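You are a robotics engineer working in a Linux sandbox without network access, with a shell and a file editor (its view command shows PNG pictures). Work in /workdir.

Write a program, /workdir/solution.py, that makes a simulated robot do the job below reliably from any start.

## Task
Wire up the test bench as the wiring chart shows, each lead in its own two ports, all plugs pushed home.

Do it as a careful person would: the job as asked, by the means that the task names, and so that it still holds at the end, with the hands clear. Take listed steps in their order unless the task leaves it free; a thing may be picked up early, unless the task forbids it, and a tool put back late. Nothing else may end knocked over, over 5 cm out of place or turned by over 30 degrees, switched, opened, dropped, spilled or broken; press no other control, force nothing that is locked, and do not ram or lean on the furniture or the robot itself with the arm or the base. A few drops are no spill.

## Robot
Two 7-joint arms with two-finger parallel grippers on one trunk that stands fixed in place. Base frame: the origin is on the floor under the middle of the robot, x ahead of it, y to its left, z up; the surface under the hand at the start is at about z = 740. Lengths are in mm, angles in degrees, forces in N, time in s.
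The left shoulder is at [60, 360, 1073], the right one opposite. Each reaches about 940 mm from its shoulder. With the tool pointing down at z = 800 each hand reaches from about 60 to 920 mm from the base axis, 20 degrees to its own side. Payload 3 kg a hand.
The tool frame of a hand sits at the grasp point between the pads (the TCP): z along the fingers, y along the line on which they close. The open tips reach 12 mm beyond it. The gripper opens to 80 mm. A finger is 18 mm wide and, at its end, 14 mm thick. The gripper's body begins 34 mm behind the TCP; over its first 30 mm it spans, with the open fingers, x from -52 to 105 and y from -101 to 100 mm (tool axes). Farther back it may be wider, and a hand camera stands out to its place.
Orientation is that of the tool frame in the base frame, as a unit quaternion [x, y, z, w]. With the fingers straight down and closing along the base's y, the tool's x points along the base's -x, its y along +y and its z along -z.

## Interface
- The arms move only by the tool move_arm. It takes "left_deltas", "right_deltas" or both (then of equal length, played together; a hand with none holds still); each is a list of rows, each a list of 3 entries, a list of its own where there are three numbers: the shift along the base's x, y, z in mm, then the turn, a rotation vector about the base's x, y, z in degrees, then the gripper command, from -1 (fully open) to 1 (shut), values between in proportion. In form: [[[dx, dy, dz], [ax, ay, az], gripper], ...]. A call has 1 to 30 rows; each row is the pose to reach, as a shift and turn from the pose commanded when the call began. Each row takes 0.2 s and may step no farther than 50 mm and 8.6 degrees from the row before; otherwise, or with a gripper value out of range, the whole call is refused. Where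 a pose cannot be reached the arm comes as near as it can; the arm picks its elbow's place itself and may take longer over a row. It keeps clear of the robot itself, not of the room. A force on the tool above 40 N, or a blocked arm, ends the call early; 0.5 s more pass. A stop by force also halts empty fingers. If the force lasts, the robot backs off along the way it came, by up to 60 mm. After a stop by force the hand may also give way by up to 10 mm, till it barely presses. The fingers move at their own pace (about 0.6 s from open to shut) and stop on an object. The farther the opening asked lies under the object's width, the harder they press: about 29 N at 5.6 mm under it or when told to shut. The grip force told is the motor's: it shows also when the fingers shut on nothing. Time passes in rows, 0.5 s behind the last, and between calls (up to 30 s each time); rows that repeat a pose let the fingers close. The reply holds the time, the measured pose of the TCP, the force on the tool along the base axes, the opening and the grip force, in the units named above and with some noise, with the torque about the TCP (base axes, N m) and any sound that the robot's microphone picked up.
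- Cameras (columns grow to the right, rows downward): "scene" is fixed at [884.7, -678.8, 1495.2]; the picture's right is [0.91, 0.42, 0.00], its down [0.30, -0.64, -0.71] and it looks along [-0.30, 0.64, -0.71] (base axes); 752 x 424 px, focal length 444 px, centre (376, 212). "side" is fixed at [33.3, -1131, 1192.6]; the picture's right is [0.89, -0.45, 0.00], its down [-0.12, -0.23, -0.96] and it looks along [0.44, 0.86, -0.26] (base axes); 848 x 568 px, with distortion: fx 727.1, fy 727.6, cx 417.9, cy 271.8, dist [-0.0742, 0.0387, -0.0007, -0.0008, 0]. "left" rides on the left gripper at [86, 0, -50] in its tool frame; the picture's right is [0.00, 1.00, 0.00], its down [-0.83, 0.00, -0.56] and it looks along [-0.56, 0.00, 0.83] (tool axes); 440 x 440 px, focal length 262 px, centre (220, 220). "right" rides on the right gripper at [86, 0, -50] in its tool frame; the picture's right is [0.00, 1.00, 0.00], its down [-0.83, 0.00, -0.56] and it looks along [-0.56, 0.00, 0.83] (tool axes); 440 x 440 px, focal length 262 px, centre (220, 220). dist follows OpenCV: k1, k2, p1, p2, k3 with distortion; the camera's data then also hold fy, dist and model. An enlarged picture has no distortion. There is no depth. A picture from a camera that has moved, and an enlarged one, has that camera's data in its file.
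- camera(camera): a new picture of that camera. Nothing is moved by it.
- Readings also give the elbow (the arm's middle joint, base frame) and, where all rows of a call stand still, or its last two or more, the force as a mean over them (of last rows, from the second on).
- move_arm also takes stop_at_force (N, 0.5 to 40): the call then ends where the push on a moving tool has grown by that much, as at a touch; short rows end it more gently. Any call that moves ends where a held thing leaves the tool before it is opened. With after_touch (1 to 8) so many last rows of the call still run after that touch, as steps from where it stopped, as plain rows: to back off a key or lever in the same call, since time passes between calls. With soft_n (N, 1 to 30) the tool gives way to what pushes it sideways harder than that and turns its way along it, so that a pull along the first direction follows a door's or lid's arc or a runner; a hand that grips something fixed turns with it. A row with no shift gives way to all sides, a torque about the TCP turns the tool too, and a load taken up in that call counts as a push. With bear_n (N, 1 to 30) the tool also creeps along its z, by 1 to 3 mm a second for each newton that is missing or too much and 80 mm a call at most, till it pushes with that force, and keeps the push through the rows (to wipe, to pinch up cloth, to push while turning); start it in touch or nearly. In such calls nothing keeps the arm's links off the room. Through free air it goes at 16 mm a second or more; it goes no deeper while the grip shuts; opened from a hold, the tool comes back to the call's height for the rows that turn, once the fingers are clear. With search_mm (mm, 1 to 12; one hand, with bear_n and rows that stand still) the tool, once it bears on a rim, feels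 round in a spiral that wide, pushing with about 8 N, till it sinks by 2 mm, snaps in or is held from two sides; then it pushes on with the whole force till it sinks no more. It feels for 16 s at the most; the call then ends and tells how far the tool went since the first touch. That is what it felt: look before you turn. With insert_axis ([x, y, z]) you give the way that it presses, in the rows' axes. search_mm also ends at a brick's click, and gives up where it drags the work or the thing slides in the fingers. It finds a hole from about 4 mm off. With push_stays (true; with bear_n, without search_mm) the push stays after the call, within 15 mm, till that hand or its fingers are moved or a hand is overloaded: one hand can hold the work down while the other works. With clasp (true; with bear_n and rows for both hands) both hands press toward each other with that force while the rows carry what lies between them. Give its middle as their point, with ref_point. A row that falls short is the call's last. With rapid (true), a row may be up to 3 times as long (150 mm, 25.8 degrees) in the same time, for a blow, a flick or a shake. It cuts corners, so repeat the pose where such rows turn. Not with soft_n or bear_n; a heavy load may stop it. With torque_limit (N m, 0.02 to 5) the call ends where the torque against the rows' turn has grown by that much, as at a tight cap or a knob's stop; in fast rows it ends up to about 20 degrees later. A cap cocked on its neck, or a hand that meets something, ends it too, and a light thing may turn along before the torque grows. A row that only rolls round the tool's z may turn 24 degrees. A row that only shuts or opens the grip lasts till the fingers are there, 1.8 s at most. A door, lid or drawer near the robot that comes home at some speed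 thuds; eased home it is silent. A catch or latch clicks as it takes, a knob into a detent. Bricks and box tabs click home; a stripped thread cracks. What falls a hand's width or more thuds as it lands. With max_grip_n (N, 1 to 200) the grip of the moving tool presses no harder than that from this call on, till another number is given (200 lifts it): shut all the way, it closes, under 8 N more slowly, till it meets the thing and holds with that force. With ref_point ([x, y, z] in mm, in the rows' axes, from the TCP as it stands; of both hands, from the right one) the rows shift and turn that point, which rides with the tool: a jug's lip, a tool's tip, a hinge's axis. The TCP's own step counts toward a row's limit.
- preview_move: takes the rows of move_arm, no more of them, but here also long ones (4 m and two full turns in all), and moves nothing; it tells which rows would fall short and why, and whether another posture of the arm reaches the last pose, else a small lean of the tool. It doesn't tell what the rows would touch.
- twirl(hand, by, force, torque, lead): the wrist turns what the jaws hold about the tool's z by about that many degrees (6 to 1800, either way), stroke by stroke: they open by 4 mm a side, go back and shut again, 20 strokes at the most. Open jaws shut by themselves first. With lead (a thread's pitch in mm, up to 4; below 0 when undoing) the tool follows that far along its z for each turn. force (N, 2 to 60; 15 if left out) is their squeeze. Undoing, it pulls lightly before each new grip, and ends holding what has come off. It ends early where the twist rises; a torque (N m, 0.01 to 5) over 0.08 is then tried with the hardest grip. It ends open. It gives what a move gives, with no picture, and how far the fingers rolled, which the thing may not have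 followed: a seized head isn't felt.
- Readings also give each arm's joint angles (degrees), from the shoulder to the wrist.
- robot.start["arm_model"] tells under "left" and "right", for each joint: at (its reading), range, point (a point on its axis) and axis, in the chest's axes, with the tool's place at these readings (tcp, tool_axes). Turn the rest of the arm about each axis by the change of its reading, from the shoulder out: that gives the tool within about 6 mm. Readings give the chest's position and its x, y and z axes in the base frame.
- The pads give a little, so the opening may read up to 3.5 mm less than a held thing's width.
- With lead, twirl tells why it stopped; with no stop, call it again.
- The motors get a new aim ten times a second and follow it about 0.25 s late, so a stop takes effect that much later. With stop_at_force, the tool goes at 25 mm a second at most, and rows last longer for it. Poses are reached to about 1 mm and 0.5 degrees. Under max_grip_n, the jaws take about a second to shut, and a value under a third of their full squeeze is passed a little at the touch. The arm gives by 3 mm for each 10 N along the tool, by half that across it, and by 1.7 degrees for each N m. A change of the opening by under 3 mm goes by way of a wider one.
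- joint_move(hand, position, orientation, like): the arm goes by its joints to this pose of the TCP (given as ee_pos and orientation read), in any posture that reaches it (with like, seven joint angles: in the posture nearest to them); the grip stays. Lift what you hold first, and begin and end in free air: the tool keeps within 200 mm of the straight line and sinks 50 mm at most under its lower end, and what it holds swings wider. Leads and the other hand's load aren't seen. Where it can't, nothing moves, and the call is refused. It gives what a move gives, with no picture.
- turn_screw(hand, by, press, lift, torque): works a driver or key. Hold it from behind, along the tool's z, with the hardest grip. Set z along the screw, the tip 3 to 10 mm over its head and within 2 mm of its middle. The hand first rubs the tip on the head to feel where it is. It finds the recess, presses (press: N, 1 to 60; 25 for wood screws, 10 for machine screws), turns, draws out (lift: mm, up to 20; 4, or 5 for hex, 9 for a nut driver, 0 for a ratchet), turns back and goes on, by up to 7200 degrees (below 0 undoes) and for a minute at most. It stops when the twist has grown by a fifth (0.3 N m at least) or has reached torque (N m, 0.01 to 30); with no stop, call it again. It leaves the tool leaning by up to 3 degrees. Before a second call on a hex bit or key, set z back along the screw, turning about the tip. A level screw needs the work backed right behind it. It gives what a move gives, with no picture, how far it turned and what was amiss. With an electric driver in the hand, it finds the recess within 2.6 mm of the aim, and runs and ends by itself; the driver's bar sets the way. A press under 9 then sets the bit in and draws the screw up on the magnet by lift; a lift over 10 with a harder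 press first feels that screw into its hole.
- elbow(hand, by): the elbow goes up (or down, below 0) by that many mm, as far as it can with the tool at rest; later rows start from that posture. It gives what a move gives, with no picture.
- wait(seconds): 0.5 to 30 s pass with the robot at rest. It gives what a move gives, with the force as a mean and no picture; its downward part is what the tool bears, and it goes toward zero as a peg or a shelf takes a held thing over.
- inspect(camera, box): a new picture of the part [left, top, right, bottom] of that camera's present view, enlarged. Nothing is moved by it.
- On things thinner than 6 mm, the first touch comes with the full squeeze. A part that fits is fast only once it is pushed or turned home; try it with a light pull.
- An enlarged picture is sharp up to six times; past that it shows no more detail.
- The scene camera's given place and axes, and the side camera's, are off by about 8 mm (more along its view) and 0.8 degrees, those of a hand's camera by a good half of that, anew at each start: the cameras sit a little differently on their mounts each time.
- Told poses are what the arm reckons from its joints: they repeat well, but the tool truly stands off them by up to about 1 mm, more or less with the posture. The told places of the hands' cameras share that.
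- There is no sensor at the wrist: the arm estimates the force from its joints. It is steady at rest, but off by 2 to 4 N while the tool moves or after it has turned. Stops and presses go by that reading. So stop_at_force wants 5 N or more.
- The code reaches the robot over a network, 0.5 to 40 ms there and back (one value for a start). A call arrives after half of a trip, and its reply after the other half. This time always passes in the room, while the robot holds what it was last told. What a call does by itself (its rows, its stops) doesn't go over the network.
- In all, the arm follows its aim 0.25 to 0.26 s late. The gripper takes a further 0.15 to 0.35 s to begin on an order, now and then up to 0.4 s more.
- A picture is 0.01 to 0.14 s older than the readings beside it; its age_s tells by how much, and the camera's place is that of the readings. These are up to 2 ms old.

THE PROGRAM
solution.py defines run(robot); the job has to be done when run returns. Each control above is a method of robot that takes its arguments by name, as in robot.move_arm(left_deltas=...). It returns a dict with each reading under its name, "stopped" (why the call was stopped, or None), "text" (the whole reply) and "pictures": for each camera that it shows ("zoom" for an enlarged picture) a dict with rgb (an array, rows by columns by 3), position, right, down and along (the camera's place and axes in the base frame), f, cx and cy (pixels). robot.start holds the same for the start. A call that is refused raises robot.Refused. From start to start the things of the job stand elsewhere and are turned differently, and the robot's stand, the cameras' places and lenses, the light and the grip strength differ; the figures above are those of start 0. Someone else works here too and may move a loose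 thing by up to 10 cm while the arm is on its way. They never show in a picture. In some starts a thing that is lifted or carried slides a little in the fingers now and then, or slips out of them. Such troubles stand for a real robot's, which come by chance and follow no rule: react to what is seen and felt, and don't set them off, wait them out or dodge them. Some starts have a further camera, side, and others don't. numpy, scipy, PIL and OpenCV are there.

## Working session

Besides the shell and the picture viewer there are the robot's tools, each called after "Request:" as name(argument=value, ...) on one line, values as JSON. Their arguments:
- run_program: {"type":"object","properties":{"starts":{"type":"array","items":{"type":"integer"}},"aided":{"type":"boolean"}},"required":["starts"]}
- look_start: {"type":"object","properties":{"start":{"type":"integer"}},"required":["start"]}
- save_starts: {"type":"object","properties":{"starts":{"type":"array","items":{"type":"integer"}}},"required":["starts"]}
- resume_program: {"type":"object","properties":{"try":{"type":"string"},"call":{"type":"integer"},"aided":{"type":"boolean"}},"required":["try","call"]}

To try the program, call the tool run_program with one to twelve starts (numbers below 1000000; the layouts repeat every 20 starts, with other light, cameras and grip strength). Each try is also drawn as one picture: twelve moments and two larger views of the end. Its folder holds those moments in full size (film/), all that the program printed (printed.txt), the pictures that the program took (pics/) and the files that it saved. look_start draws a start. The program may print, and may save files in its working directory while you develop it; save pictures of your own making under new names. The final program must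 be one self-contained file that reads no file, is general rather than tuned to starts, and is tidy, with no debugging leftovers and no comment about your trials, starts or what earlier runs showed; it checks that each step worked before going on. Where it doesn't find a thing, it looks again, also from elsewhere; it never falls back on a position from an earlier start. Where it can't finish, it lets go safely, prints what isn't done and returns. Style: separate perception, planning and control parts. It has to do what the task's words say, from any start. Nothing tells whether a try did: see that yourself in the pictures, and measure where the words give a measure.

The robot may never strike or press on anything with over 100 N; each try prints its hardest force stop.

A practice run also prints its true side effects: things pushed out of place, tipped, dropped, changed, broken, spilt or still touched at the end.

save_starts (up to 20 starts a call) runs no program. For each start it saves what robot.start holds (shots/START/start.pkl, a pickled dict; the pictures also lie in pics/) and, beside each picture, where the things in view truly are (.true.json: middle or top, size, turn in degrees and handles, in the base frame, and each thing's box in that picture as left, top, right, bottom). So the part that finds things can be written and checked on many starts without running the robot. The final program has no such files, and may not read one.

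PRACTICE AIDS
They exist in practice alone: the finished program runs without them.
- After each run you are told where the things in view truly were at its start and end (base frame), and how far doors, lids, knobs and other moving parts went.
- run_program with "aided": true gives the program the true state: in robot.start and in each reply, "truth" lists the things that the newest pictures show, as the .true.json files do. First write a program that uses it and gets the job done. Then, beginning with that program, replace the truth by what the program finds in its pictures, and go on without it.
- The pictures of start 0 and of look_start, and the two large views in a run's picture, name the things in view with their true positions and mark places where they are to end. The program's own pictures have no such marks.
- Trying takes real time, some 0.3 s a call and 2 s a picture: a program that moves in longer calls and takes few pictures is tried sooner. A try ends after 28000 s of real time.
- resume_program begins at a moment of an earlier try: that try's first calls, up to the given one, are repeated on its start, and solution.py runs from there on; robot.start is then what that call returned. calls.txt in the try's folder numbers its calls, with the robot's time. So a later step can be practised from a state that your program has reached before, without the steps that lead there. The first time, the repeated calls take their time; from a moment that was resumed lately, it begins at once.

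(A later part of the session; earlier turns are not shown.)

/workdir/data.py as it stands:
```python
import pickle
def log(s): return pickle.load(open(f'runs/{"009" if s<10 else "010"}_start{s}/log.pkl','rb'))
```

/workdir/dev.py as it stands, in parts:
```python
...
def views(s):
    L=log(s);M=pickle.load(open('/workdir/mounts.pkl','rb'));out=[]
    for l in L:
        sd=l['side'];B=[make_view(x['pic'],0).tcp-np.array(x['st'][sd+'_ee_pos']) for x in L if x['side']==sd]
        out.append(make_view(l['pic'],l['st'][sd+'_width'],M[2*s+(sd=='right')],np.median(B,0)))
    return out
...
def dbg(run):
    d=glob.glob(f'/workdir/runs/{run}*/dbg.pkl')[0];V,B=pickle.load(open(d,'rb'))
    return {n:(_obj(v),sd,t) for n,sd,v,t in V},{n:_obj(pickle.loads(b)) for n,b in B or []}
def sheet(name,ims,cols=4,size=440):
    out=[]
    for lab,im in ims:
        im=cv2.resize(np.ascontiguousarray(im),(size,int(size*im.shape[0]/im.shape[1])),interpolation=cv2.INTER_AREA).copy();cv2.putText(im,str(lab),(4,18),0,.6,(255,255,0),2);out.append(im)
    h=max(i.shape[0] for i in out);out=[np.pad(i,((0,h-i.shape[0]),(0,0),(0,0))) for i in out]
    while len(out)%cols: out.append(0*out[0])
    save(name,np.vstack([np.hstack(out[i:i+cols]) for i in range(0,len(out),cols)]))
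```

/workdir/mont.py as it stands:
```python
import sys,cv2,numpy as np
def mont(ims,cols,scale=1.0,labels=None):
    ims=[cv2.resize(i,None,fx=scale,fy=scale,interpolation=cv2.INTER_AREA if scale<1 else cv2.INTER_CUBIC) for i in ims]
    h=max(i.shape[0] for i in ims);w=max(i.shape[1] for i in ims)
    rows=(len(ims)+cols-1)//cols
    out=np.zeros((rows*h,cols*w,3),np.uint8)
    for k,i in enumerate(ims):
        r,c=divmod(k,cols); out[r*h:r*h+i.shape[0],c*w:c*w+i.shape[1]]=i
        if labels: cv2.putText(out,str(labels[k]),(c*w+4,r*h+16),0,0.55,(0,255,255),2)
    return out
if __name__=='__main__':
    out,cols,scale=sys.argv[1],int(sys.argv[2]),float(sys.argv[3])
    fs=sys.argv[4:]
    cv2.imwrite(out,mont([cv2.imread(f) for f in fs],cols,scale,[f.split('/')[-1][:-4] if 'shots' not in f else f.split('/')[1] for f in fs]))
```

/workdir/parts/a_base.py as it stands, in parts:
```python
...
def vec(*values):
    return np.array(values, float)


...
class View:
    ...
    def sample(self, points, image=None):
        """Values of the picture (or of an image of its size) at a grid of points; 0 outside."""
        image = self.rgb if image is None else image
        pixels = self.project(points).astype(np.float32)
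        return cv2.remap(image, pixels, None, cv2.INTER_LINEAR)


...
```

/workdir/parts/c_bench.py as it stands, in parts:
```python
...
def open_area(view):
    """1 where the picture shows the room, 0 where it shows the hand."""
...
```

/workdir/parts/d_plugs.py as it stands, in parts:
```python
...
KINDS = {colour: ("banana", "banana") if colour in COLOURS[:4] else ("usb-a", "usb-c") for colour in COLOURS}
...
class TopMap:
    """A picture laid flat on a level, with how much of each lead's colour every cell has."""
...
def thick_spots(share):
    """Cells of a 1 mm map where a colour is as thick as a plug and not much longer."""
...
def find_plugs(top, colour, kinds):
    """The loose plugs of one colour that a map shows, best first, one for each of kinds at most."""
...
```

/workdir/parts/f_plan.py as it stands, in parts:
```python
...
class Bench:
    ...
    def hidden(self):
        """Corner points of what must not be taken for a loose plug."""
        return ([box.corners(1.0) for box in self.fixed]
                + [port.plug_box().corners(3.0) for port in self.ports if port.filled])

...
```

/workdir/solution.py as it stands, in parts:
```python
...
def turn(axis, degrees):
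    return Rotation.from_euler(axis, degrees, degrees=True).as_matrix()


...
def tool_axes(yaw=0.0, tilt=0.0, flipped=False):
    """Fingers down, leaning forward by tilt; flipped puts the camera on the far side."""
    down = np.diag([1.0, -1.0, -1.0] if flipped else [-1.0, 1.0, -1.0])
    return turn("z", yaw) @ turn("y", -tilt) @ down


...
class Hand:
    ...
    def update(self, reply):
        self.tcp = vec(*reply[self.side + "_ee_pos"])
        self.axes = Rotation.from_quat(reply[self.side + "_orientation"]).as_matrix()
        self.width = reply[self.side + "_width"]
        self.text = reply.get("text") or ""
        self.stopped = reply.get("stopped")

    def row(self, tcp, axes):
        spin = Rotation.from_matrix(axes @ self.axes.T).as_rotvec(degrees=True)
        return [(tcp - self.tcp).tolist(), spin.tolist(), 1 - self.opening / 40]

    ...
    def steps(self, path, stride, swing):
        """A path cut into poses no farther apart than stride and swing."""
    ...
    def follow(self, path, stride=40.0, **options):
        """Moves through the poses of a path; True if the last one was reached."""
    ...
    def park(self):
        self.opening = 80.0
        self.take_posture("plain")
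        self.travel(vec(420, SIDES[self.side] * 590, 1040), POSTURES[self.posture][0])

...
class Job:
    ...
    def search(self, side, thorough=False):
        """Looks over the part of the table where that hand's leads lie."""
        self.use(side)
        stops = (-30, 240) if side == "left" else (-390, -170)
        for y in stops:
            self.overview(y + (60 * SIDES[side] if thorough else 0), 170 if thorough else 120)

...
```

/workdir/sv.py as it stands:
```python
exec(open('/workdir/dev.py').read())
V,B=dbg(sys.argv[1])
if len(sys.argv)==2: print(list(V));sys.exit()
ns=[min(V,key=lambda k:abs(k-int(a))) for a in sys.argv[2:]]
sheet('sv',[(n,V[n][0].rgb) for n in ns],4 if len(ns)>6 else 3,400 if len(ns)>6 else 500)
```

View /workdir/v/sv.png

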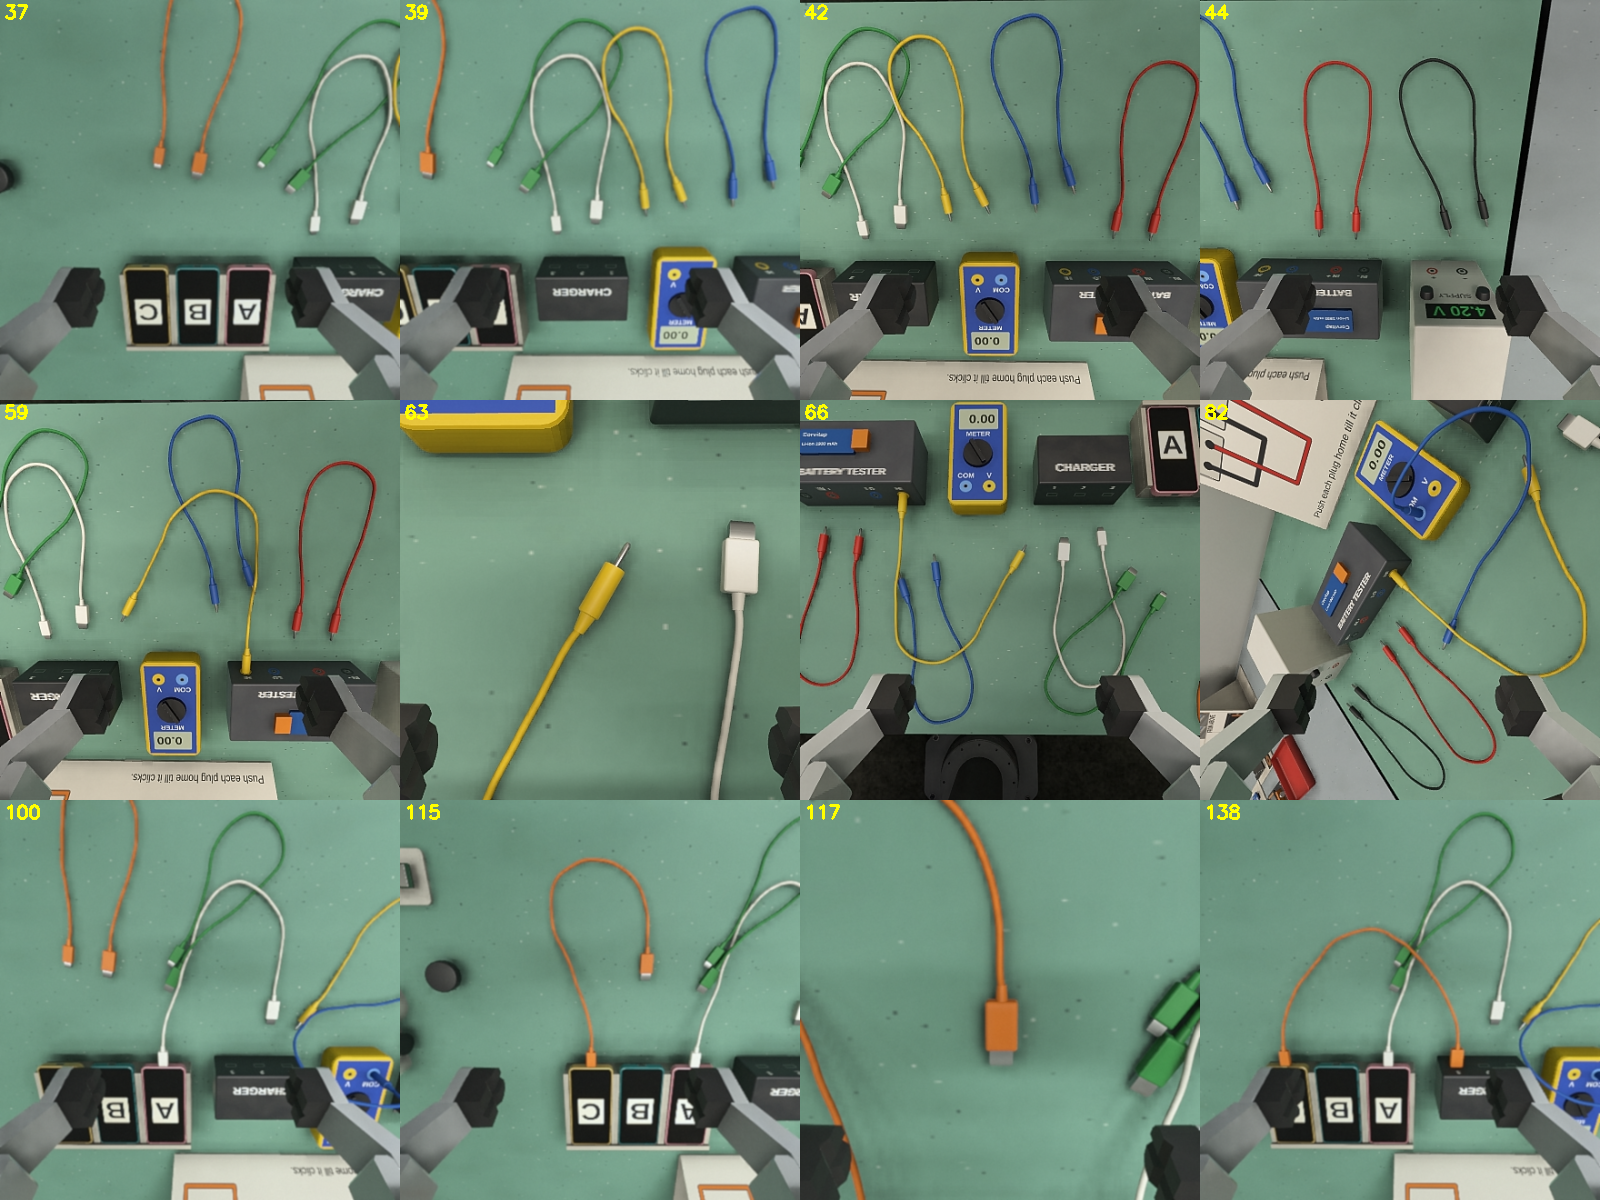

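```bash
cd /workdir && python3 sv.py 011_start0 140 156 170 186 205 220 224 228 267 297 315 331 344 418 486 488
```

```text
(no output)
```

View /workdir/v/sv.png

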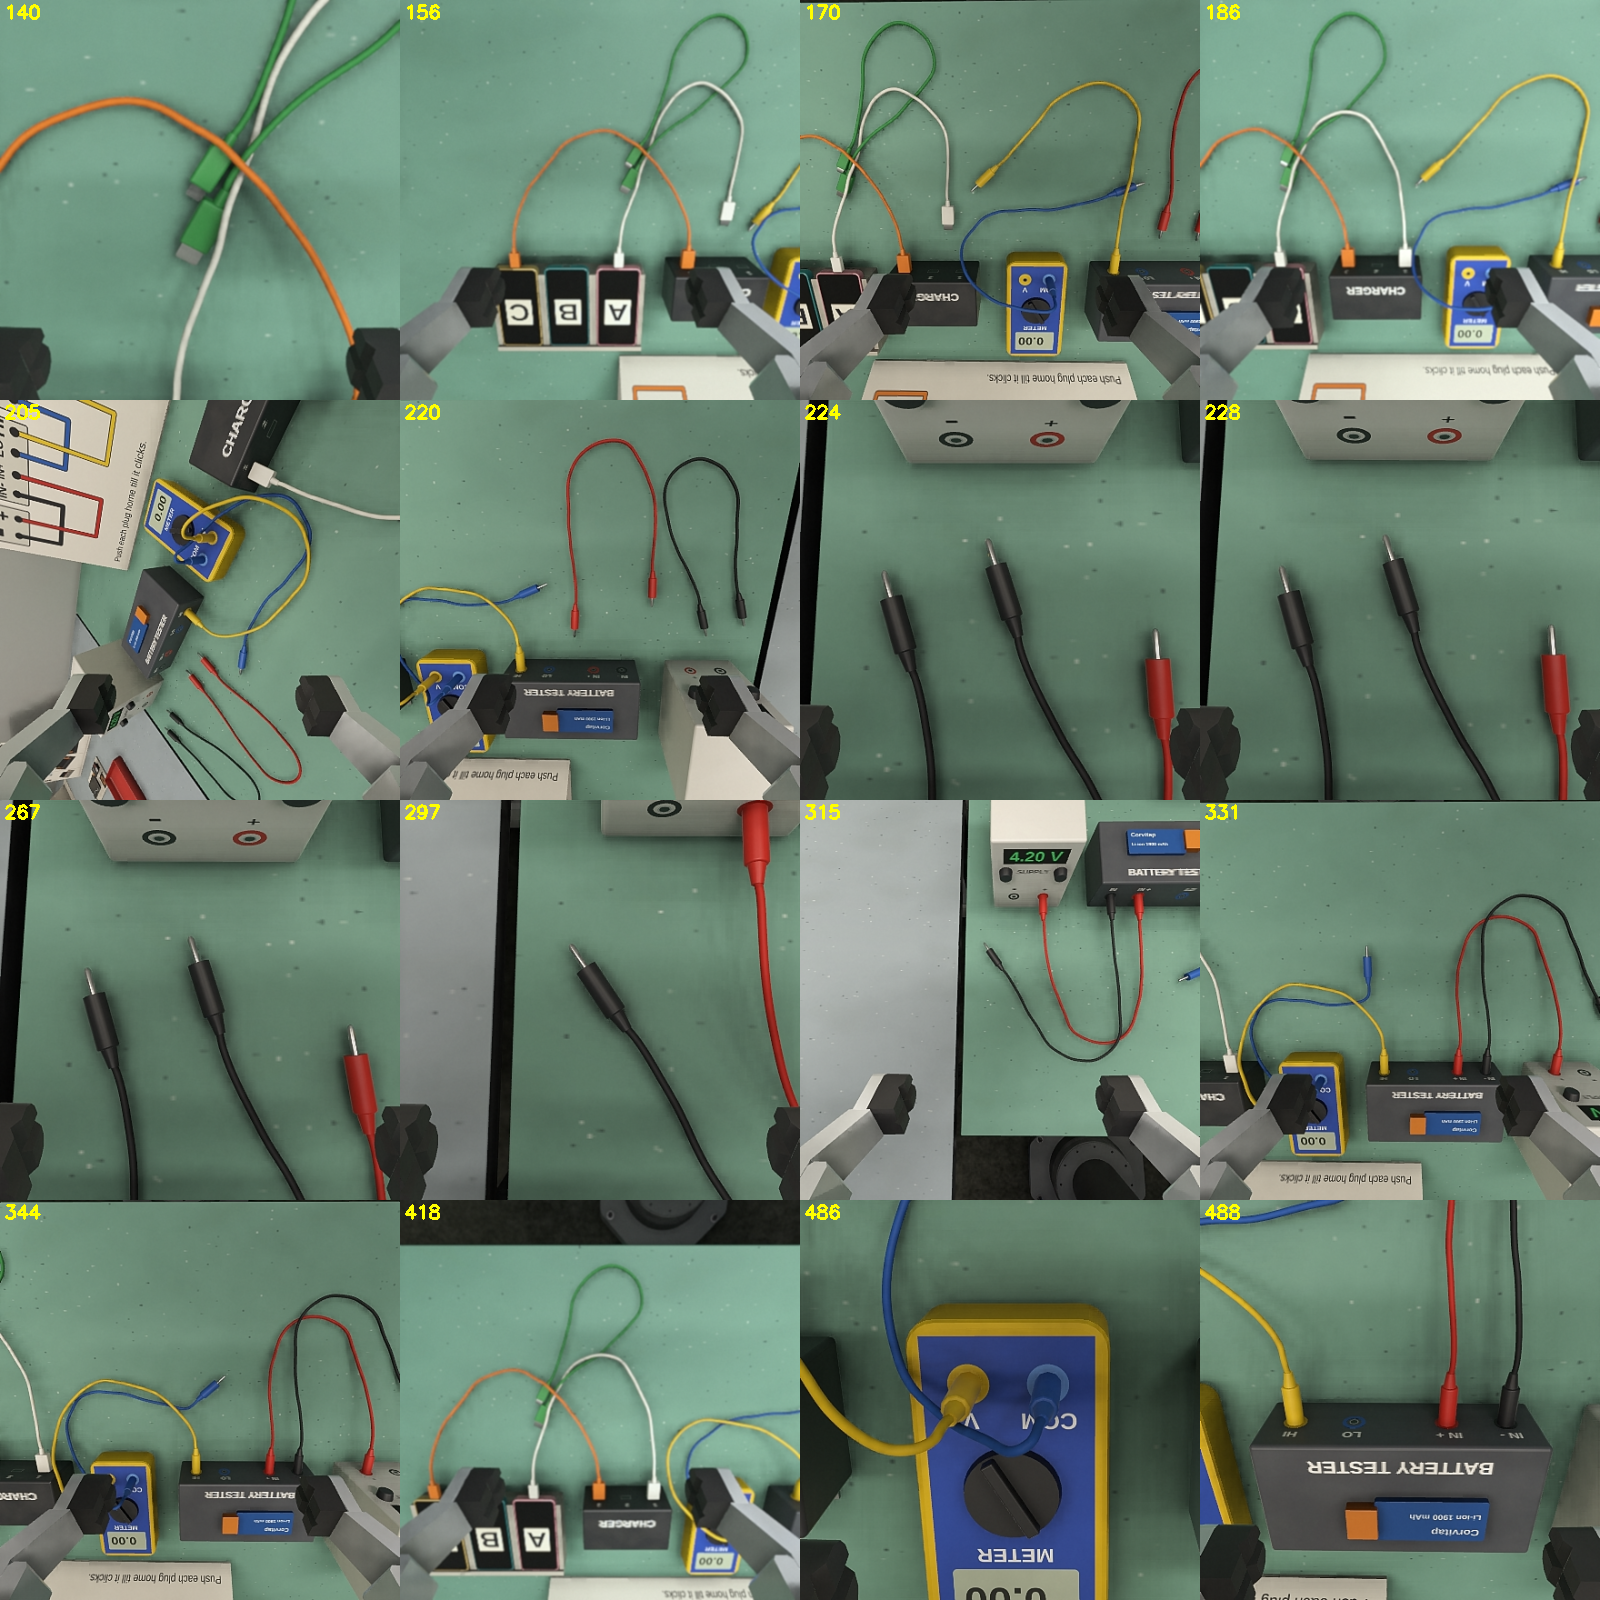

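```bash
cd /workdir && cat t7.py | head -40; python3 - <<'E'
exec(open('/workdir/dev.py').read())
R=pickle.load(open('rows.pkl','rb'));print(type(R),R[0])
for l,v in zip(log(0),views(0)): print(l['side'],v.rgb.shape,v.f,v.eye,v.axes[:,2])
E
```

```text
from dev import *
T=pickle.load(open('truth.pkl','rb'));rows=pickle.load(open('rows.pkl','rb'))
def solids(row): return [Frame(row+(0,d.row_y,0),0).to_base(corners(np.array(a)-2,np.array(b)+2)) for d in DEVICES for a,b in d.solids]
def draw(top,plugs):
    im=top.rgb.copy();im[~top.valid]//=2
    for p in plugs:
        o=top.cell(p.outline());cv2.arrowedLine(im,tuple(o[-1].round().astype(int)),tuple(o[0].round().astype(int)),(255,0,255),1)
    im=np.ascontiguousarray(im[::-1,::-1])
    for p in plugs:
        u=np.array(im.shape[1::-1])-top.cell(p.centre);cv2.putText(im,p.colour[:3]+p.kind[-1].upper()+'%d'%(p.score*100),tuple((u+(6,0)).astype(int)),0,.35,(0,0,0),1)
    return im
if __name__=='__main__':
  E=[];ims=[];tt=time.time()
  for s in range(20):
    V=views(s);r=rows[s];msg=[]
    for k in (0,1,6,7):
        y=V[k].eye[1];top=TopMap(V[k],(r[0]-270,max(y-230,r[1]-560)),(r[0],y+230),1.,745,solids(r))
        P=[p for c in COLOURS for p in find_plugs(top,c,KINDS[c])]
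        if s in (5,17): ims.append(draw(top,P))
        for t in T[s]:
            c=np.array(t['centre'],float);u=top.cell(c).round().astype(int)
            if (u<25).any() or u[0]>top.valid.shape[1]-25 or u[1]>=top.valid.shape[0] or not top.valid[u[1]-22:u[1]+10,u[0]-10:u[0]+10].all(): continue
            kind={11:'banana',16:'usb-a',12:'usb-c'}[int(t['size'][0])];sh=SHAPES[kind];c=c+heading(t['yaw']+90)*(sh.relief-sh.metal)/2
            m=[p for p in P if p.colour==t['name'][:-5] and np.linalg.norm((p.centre-c)[:2])<12]
            if not m: msg.append(f'MISS {k} {t["name"]}');continue
            p=m[0];E.append([k,*(p.centre-c)[:2],wrap(p.yaw-t['yaw']-90),p.score])
            if p.kind!=kind or abs(E[-1][3])>12: msg.append(f'BAD {k} {t["name"]} {kind} {p.kind} {E[-1][3]:.0f}')
        for p in P:
            if p.colour in COLOURS[:5] and not any(t['name'][:-5]==p.colour and np.linalg.norm(p.centre[:2]-t['centre'][:2])<14 for t in T[s]): msg.append(f'FP {k} {p.colour} {p.score:.2f}')
        msg.append(''.join(p.colour[0]+p.kind[-1].upper()+'%d '%(p.score*100) for p in P if p.colour in COLOURS[5:]) if k>5 else '')
    print(s,[m for m in msg if m])
  E=np.array(E);print(E.mean(0),E.std(0),np.percentile(E[:,4],[0,2,10,50]),time.time()-tt)
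  save('a',mont(ims,4,1))
<class 'dict'> [721.92   0.02   0.  ]
left (440, 440, 3) 261.9 [ 390.6   268.32 1040.85] [ 0.67 -0.01 -0.74]
left (440, 440, 3) 261.9 [ 392.3    48.32 1040.55] [ 0.67 -0.01 -0.74]
left (440, 440, 3) 261.9 [ 458.04   18.02 1137.77] [ 0.87 -0.01 -0.48]
left (440, 440, 3) 443.3 [ 458.04   18.02 1137.77] [ 0.87 -0.01 -0.48]
left (440, 440, 3) 523.9 [358.62 248.5  914.54] [ 0.33 -0.   -0.94]
left (440, 440, 3) 720.3 [359.13 248.61 914.95] [ 0.33 -0.   -0.94]
right (440, 440, 3) 261.9 [ 393.2  -378.55 1041.63] [ 0.68  0.   -0.74]
right (440, 440, 3) 261.9 [ 394.21 -157.04 1040.82] [ 0.68 -0.   -0.74]
right (440, 440, 3) 523.9 [ 360.92 -249.29  914.53] [ 0.34  0.01 -0.94]
right (440, 440, 3) 720.3 [ 360.92 -249.29  914.53] [ 0.34  0.01 -0.94]
```

```bash
cd /workdir && cat > t14.py <<'E'
exec(open('/workdir/dev.py').read())
R=pickle.load(open('rows.pkl','rb'));ims=[]
for s in range(20):
    V=views(s);r=R[s];acc=0;W=0
    I,J=np.mgrid[:350,:1040];P=np.stack([r[0]+30-I,r[1]+470-J,0*I+743.],-1)
    for k in (0,1,6,7):
        v=V[k];w=(v.sample(P,open_area(v))>.99)*np.exp(-((P[...,1]-v.eye[1])/40)**2/4)+1e-30
        acc=acc+v.sample(P)*w[...,None];W=W+w
    ims.append((s,(acc/W[...,None]).astype(np.uint8)))
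sheet('a',ims[:10],2,900);sheet('b',ims[10:],2,900)
E
python3 t14.py
```

```text
(no output)
```

View /workdir/v/a.png

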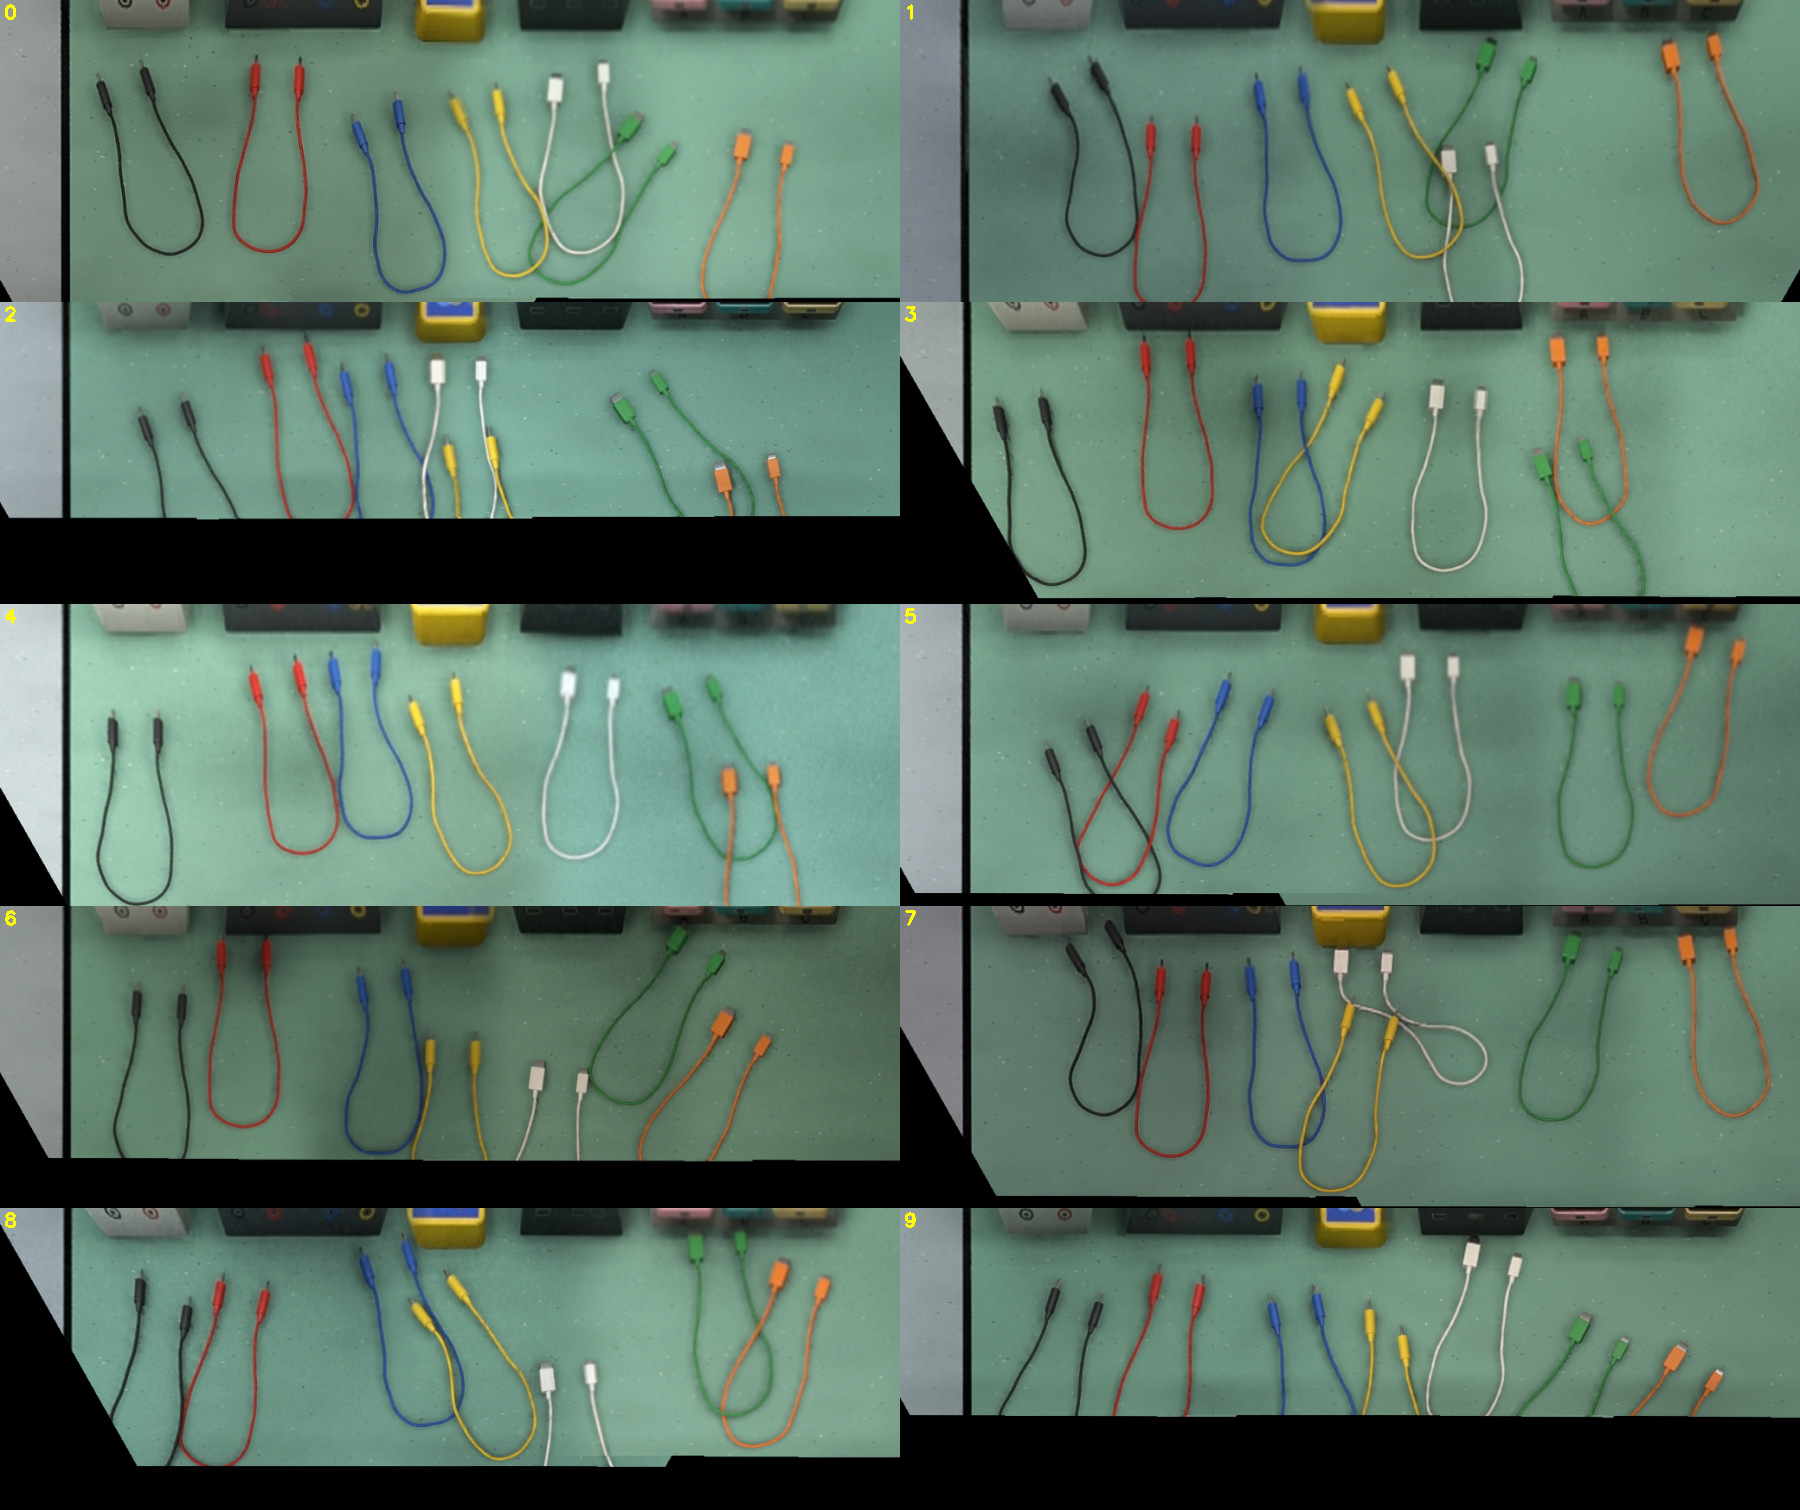

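View /workdir/v/b.png

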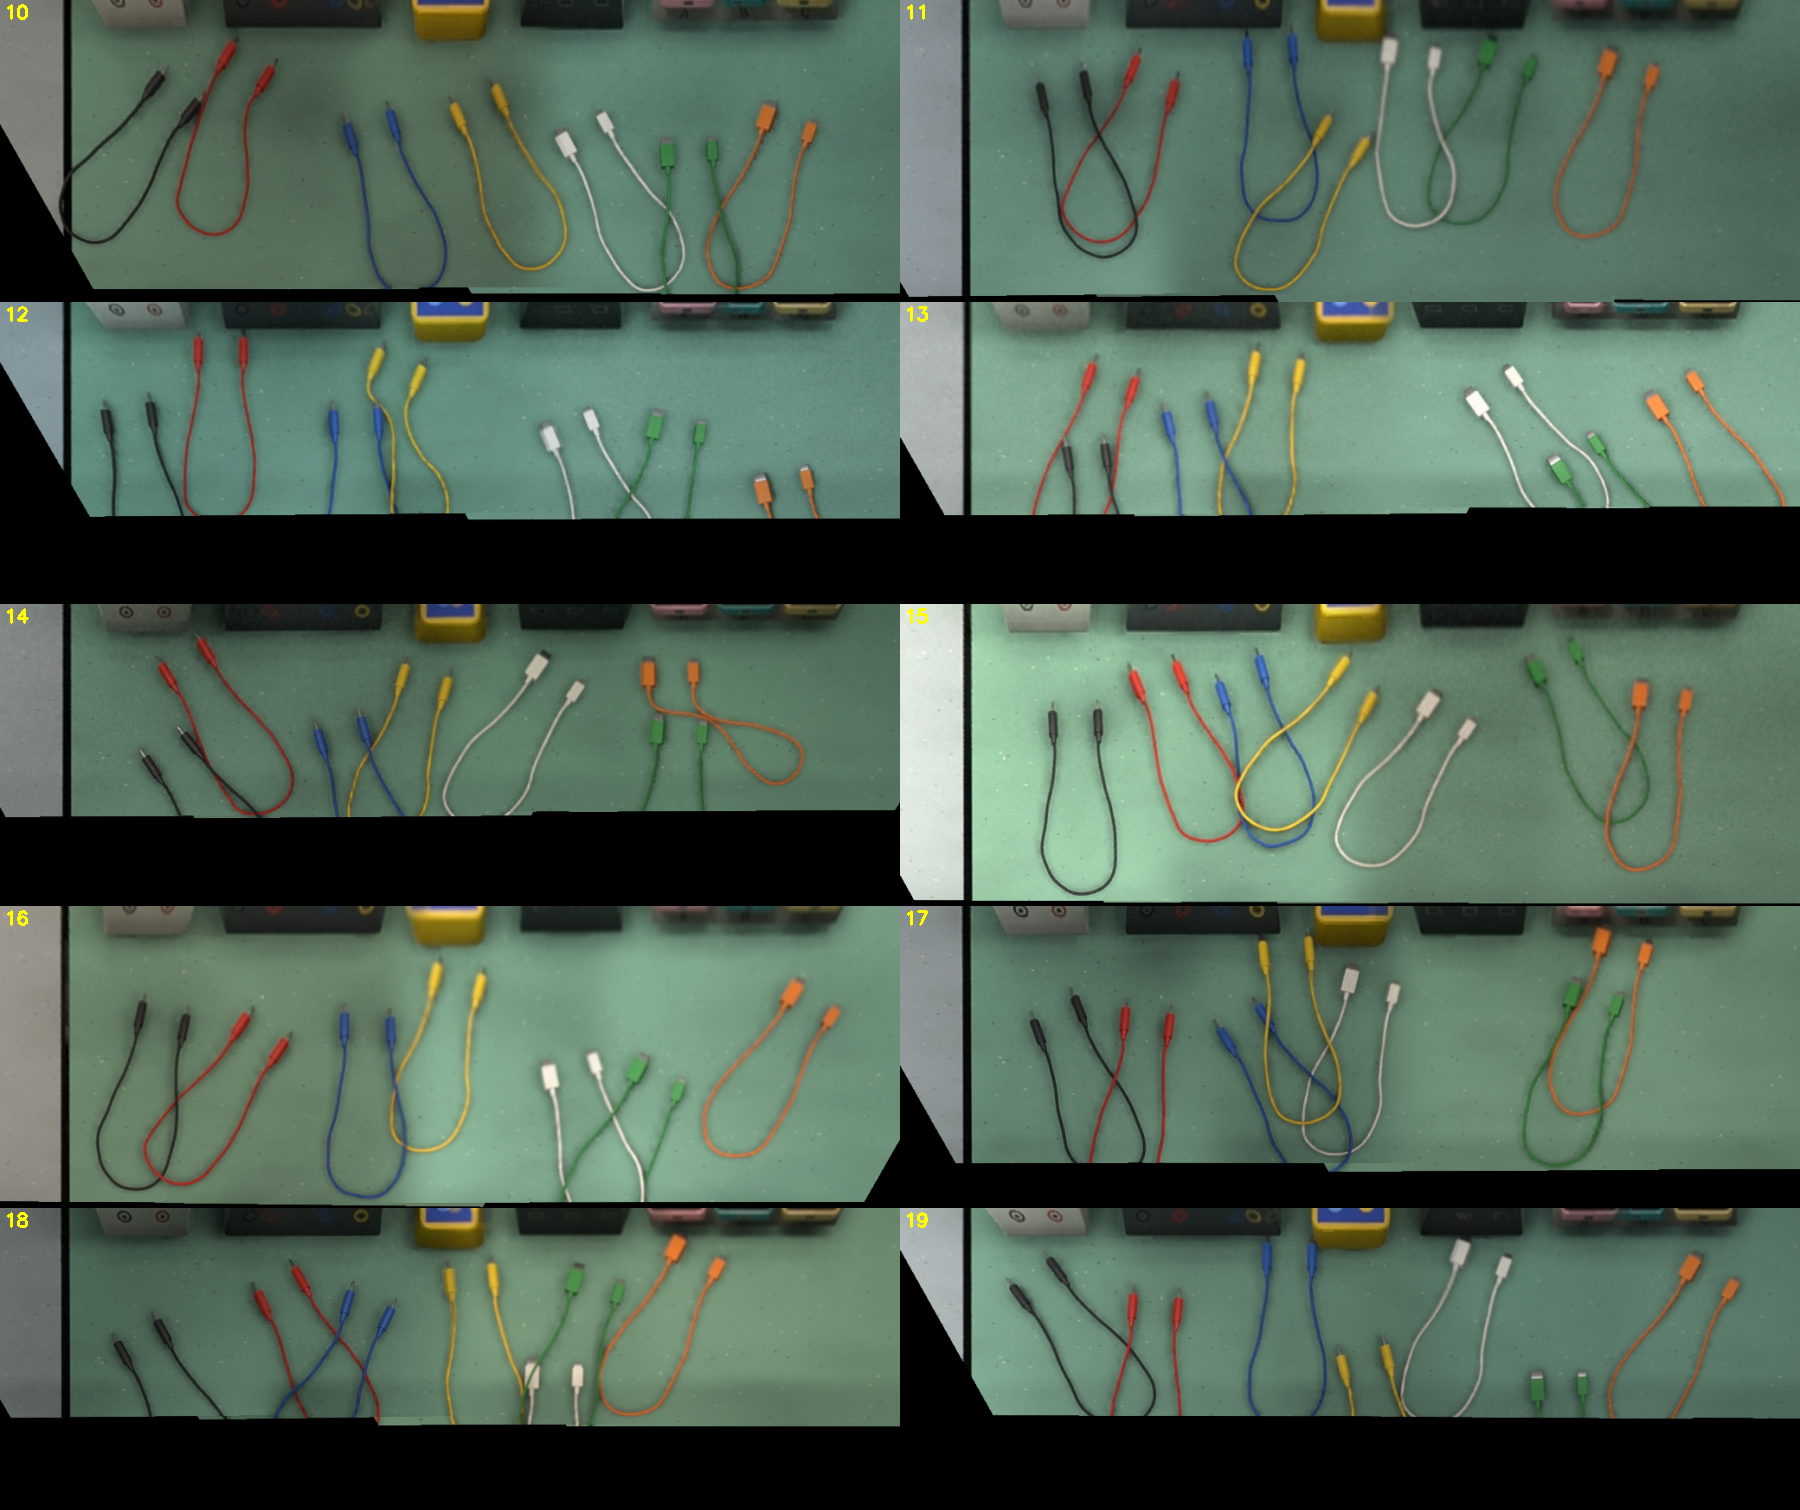

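```bash
cd /workdir && cat > t15.py <<'E'
exec(open('/workdir/dev.py').read())
V,B=dbg('011_start0');ims=[]
for n,b,c in ((224,220,(653,299)),(297,295,(638,347)),(140,138,(601,-305))):
    bench=B[b];c=vec(*c,745)
    top=TopMap(V[n][0],c[:2]-95,c[:2]+95,.5,745,bench.hidden())
    col='black' if n>200 else 'green'
    ims+=[(n,top.rgb[::-1,::-1]),(col,np.dstack([top.share[col]*255,top.share['white']*255,top.valid*80]).astype(np.uint8)[::-1,::-1])]
    print(n,thick_spots(top.share[col][::2,::2]),find_plugs(top,col,KINDS[col]))
sheet('a',ims,3,500)
E
python3 t15.py
```

```text
224 [array([ 9, 57])] [Plug(colour='black', kind='banana', centre=array([573. , 265.5, 745.5]), yaw=np.float64(-152.0), score=0.4799673855304718, area=23.7850284576416)]
297 [array([18, 49]), array([10, 44])] []
140 [array([101,  94]), array([71, 97])] [Plug(colour='green', kind='usb-c', centre=array([ 602.49, -305.  ,  743.3 ]), yaw=np.float64(-30.0), score=0.7384262084960938, area=139.9879913330078)]
```

View /workdir/v/a.png

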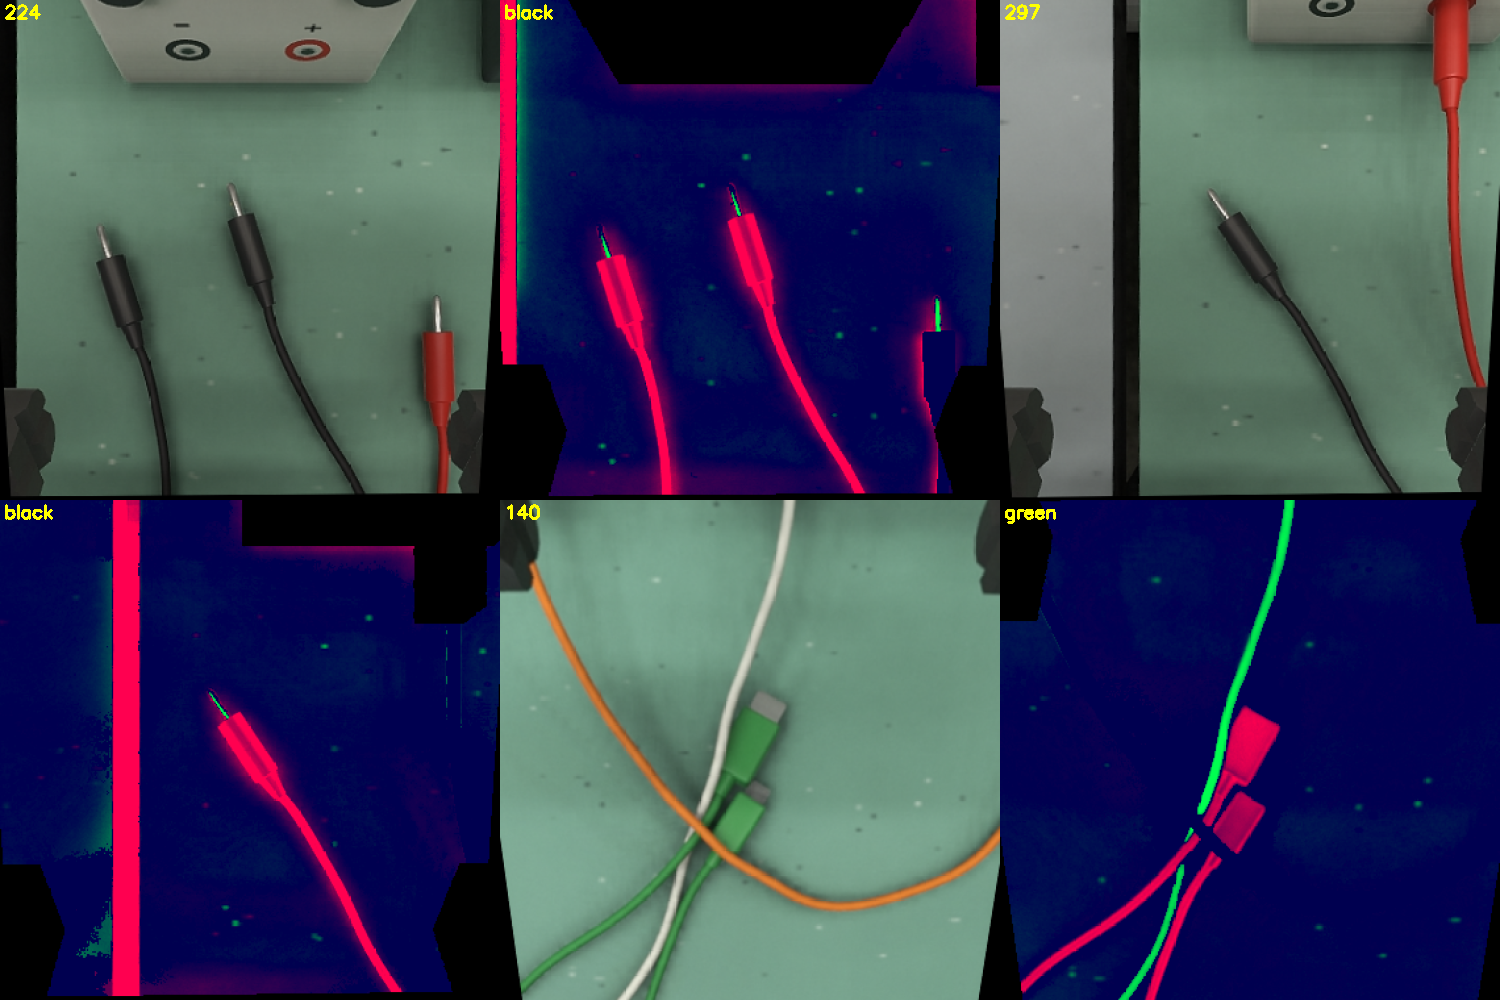

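```bash
cd /workdir && cat kin.py; sed -n 60,84p runs/011_start0/calls.txt | cut -c1-200; grep -n "preview" runs/011_start0/printed.txt; python3 - <<'E'
import pickle
s=pickle.load(open('/workdir/shots/0/start.pkl','rb'))
for j in s['arm_model']['left']['joints'] if 'joints' in s['arm_model']['left'] else s['arm_model']['left'].items(): print(j)
print([k for k in s])
E
```

```text
import numpy as np,pickle
from scipy.spatial.transform import Rotation as Rot
from helpers import Rdown
class Kin:
    def __init__(s,m,chest):
        s.at=np.array(m['at']);s.rng=np.array(m['range']);s.pt=np.array(m['point'])+chest;s.ax=np.array(m['axis']);s.ax/=np.linalg.norm(s.ax,axis=1)[:,None]
        s.tcp=np.array(m['tcp'])+chest;s.R0=np.array(m['tool_axes']).T
    def fk(s,q):
        R=np.eye(3);t=np.zeros(3);P=[];A=[]
        Rs=Rot.from_rotvec(s.ax*np.radians(q-s.at)[:,None]).as_matrix()
        for i in range(7):
            P.append(R@s.pt[i]+t);A.append(R@s.ax[i])
            t=t+R@(s.pt[i]-Rs[i]@s.pt[i]);R=R@Rs[i]
        return R@s.tcp+t,R@s.R0,np.array(P),np.array(A)
    def ik(s,p,R,q,margin=3,it=60):
        q=np.array(q,float)
        for _ in range(it):
            x,Rx,P,A=s.fk(q);e=np.r_[(p-x)/300,Rot.from_matrix(R@Rx.T).as_rotvec()]
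            if np.abs(e).max()<1e-3: return q
            J=np.vstack([np.cross(A,x-P).T/300,A.T]);free=np.ones(7)
            for _ in range(2):
                Jf=J*free;dq=np.degrees(Jf.T@np.linalg.solve(Jf@Jf.T+1e-3*np.eye(6),e))
                free*=~(((q<=s.rng[:,0]+margin)&(dq<0))|((q>=s.rng[:,1]-margin)&(dq>0)))
            q=np.clip(q+dq*min(1,20/max(np.abs(dq).max(),1e-9)),s.rng[:,0]+margin,s.rng[:,1]-margin)
        return None
if __name__=='__main__':
    st=pickle.load(open('shots/0/start.pkl','rb'))
    K=Kin(st['arm_model']['left'],np.array(st['chest position']))
    print(K.fk(np.array([97.0, 74.8, -61.5, 104.0, 82.7, 14.1, -2.2]))[:3])
    rg=np.random.default_rng(0)
    for nm,p,R in (('sup near',[590,300,781],Rdown(0,35,True)),('sup pick near',[470,300,756],Rdown(0,35,True)),('met pick',[590,50,757],Rdown(0,45,True)),('met pick near',[470,50,757],Rdown(0,45,True)),('met near',[612,-40,790],Rdown(0,45)),('met far',[765,-100,790],Rdown(0,45))):
        S=[K.ik(np.array(p),R,rg.uniform(*K.rng.T)*[.6,.6,.6,1,1,1,1]) for _ in range(150)];S=[q for q in S if q is not None and q[1]>-20]
        print(nm,len(S))
        S.sort(key=lambda q:q[4])
        for q in S[::max(1,len(S)//9)]: print('   ',q.round(),K.fk(q)[2][3].round(),K.fk(q)[2][4].round())
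60 116.2 s move_arm
61 122.1 s joint_move
62 125.2 s move_arm
63 125.2 s inspect
64 126.5 s preview_move
65 128.3 s move_arm
66 128.3 s camera
67 138.1 s move_arm
68 138.1 s inspect
69 140.7 s preview_move
70 142.4 s move_arm
71 144.2 s move_arm
72 145.3 s move_arm
73 146.4 s move_arm
74 152.9 s move_arm
75 156.0 s move_arm
76 157.6 s move_arm
77 161.6 s move_arm
78 162.8 s move_arm
79 163.9 s move_arm
80 164.8 s move_arm
81 169.4 s move_arm
82 169.4 s camera
83 176.9 s move_arm
84 182.3 s joint_move
19:[64 t125]   ~ preview_move left hand would fall short: row 8, 9, 10, 11 (row 8: joint 7 at its end (1 is at the shoulder); short by 1.0 mm and 36.0 degrees; another posture of t
('at', [12.25, 5.45, 6.16, 107.23, -0.69, 67.27, 18.68])
('range', [[-164.0, 164.0], [-99.0, 99.0], [-164.0, 164.0], [6.0, 174.0], [-164.0, 164.0], [-33.0, 179.0], [-209.0, 119.0]])
('point', [[60.0, 360.0, 0.0], [60.0, 360.0, 0.0], [89.3, 353.6, 314.6], [167.2, 327.7, 306.8], [533.5, 205.3, 235.1], [533.5, 205.3, 235.1], [617.1, 177.2, 128.2]])
('axis', [[0.0, 0.0, -1.0], [0.2121, 0.9772, 0.0], [-0.0928, 0.0201, -0.9955], [0.3152, 0.949, -0.0102], [-0.8746, 0.2946, 0.385], [0.3196, 0.9475, 0.001], [-0.0017, -0.0005, 1.0]])
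('slides', [False, False, False, False, False, False, False])
('tcp', [617.2, 177.2, 28.2])
('tool_axes', [[-1.0, -0.0007, -0.0017], [-0.0007, 1.0, 0.0005], [0.0017, 0.0005, -1.0]])
['stopped', 'text', 'time_s', 'left_ee_pos', 'left_orientation', 'left_wrist_force', 'left_ft_torque', 'left_width', 'left_finger_force', 'left_joint angles', 'left_elbow', 'right_ee_pos', 'right_orientation', 'right_wrist_force', 'right_ft_torque', 'right_width', 'right_finger_force', 'right_joint angles', 'right_elbow', 'chest position', 'chest axes', 'pictures', 'arm_model']
```

```bash
cd /workdir && cat parts/*.py > solution.py && cat >> solution.py <<'E'

def run(robot):
    import time
    np.set_printoptions(suppress=True, precision=0, linewidth=200)
    L = Hand(robot, 'left'); Hand(robot, 'right').park()
    rg = np.random.default_rng(1)
    cases = []
    for k in range(14):
        x0 = (618, 768, 668, 718)[k % 4]; y0 = rg.choice([-50, 50, 150]) if k > 3 else (-50, -50, 150, 150)[k]
        cases.append((x0, y0 - 50 + rg.choice([-16, 16]), x0 - rg.uniform(55, 170), y0 + rg.uniform(-160, 60), (-45, 40, 0, -30, 25)[k % 5]))
    print(np.array(cases).T)
    for like in ((96, 68, -53, 121, 44, 4, -134), (5, 5, 5, 130, 0, 10, -175), (-19, 22, 20, 125, -145, 13, -42), (40, 20, -20, 120, 80, 30, -100), (40, 20, -20, 120, -80, 30, -100), (40, 20, -20, 120, 110, 30, 60)):
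        place = vec(540, 230, 1010); axes = tool_axes(0, 45, True)
        try:
            r = robot.joint_move(hand='left', position=place.tolist(), orientation=Rotation.from_matrix(axes).as_quat().tolist(), like=list(like))
        except robot.Refused as e:
            print(like, e); continue
        L.update(r); print(like, '->', r['left_joint angles'], r['left_elbow'])
        for sign in (-1, 1):
            t = time.time(); out = []
            for x0, ym, x, y, yaw in cases:
                path = [(vec(x - 45, y, 855), tool_axes(0, 42, True)), (vec(x, y, 830), tool_axes(yaw, 45, True)), (vec(x, y, 756), tool_axes(yaw, 45, True)), (vec(min(x, x0 - 100), y, 865), tool_axes(yaw, 45, True))]
                path += [(vec(x0 - 100, ym, 865), axes @ turn('z', sign * a)) for a in (0, 60, 120, 180)]
                path += [(vec(x0, ym, 850), tool_axes(0, 45)), (vec(x0, ym, 791), tool_axes(0, 45))]
                tx = robot.preview_move(left_deltas=[L.row(*p) for p in L.steps(path, 400, 65)])['text']
                m = re.search(r'\(row (\d+): (.*?);', tx)
                out.append('ok' if 'fall short' not in tx else (m[1] + ':' + m[2][:12].replace('joint ', 'j').replace(' at its', '')) if m else tx[:60])
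            print('   ', sign, out, round(time.time() - t))
            if out.count('ok') < 3 and False: break
        if like[0] == 96 or like[0] == 5:
            for x0, ym, x, y, yaw in cases[:2]:
                path = [(vec(x, y, 865), tool_axes(yaw, 45, True))] + [(vec(x0 - 100, ym, 865), axes @ turn('z', -a)) for a in (0, 90, 180)] + [(vec(x0-30, ym, 865), tool_axes(0, 45))]
                for p in path + path[::-1][1:4]:
                    L.follow([p]); print('      ', p[0], np.array(robot.wait(seconds=.5)['left_joint angles']))
            L.follow([(place, axes)])
E
```

```text
(no output)
```

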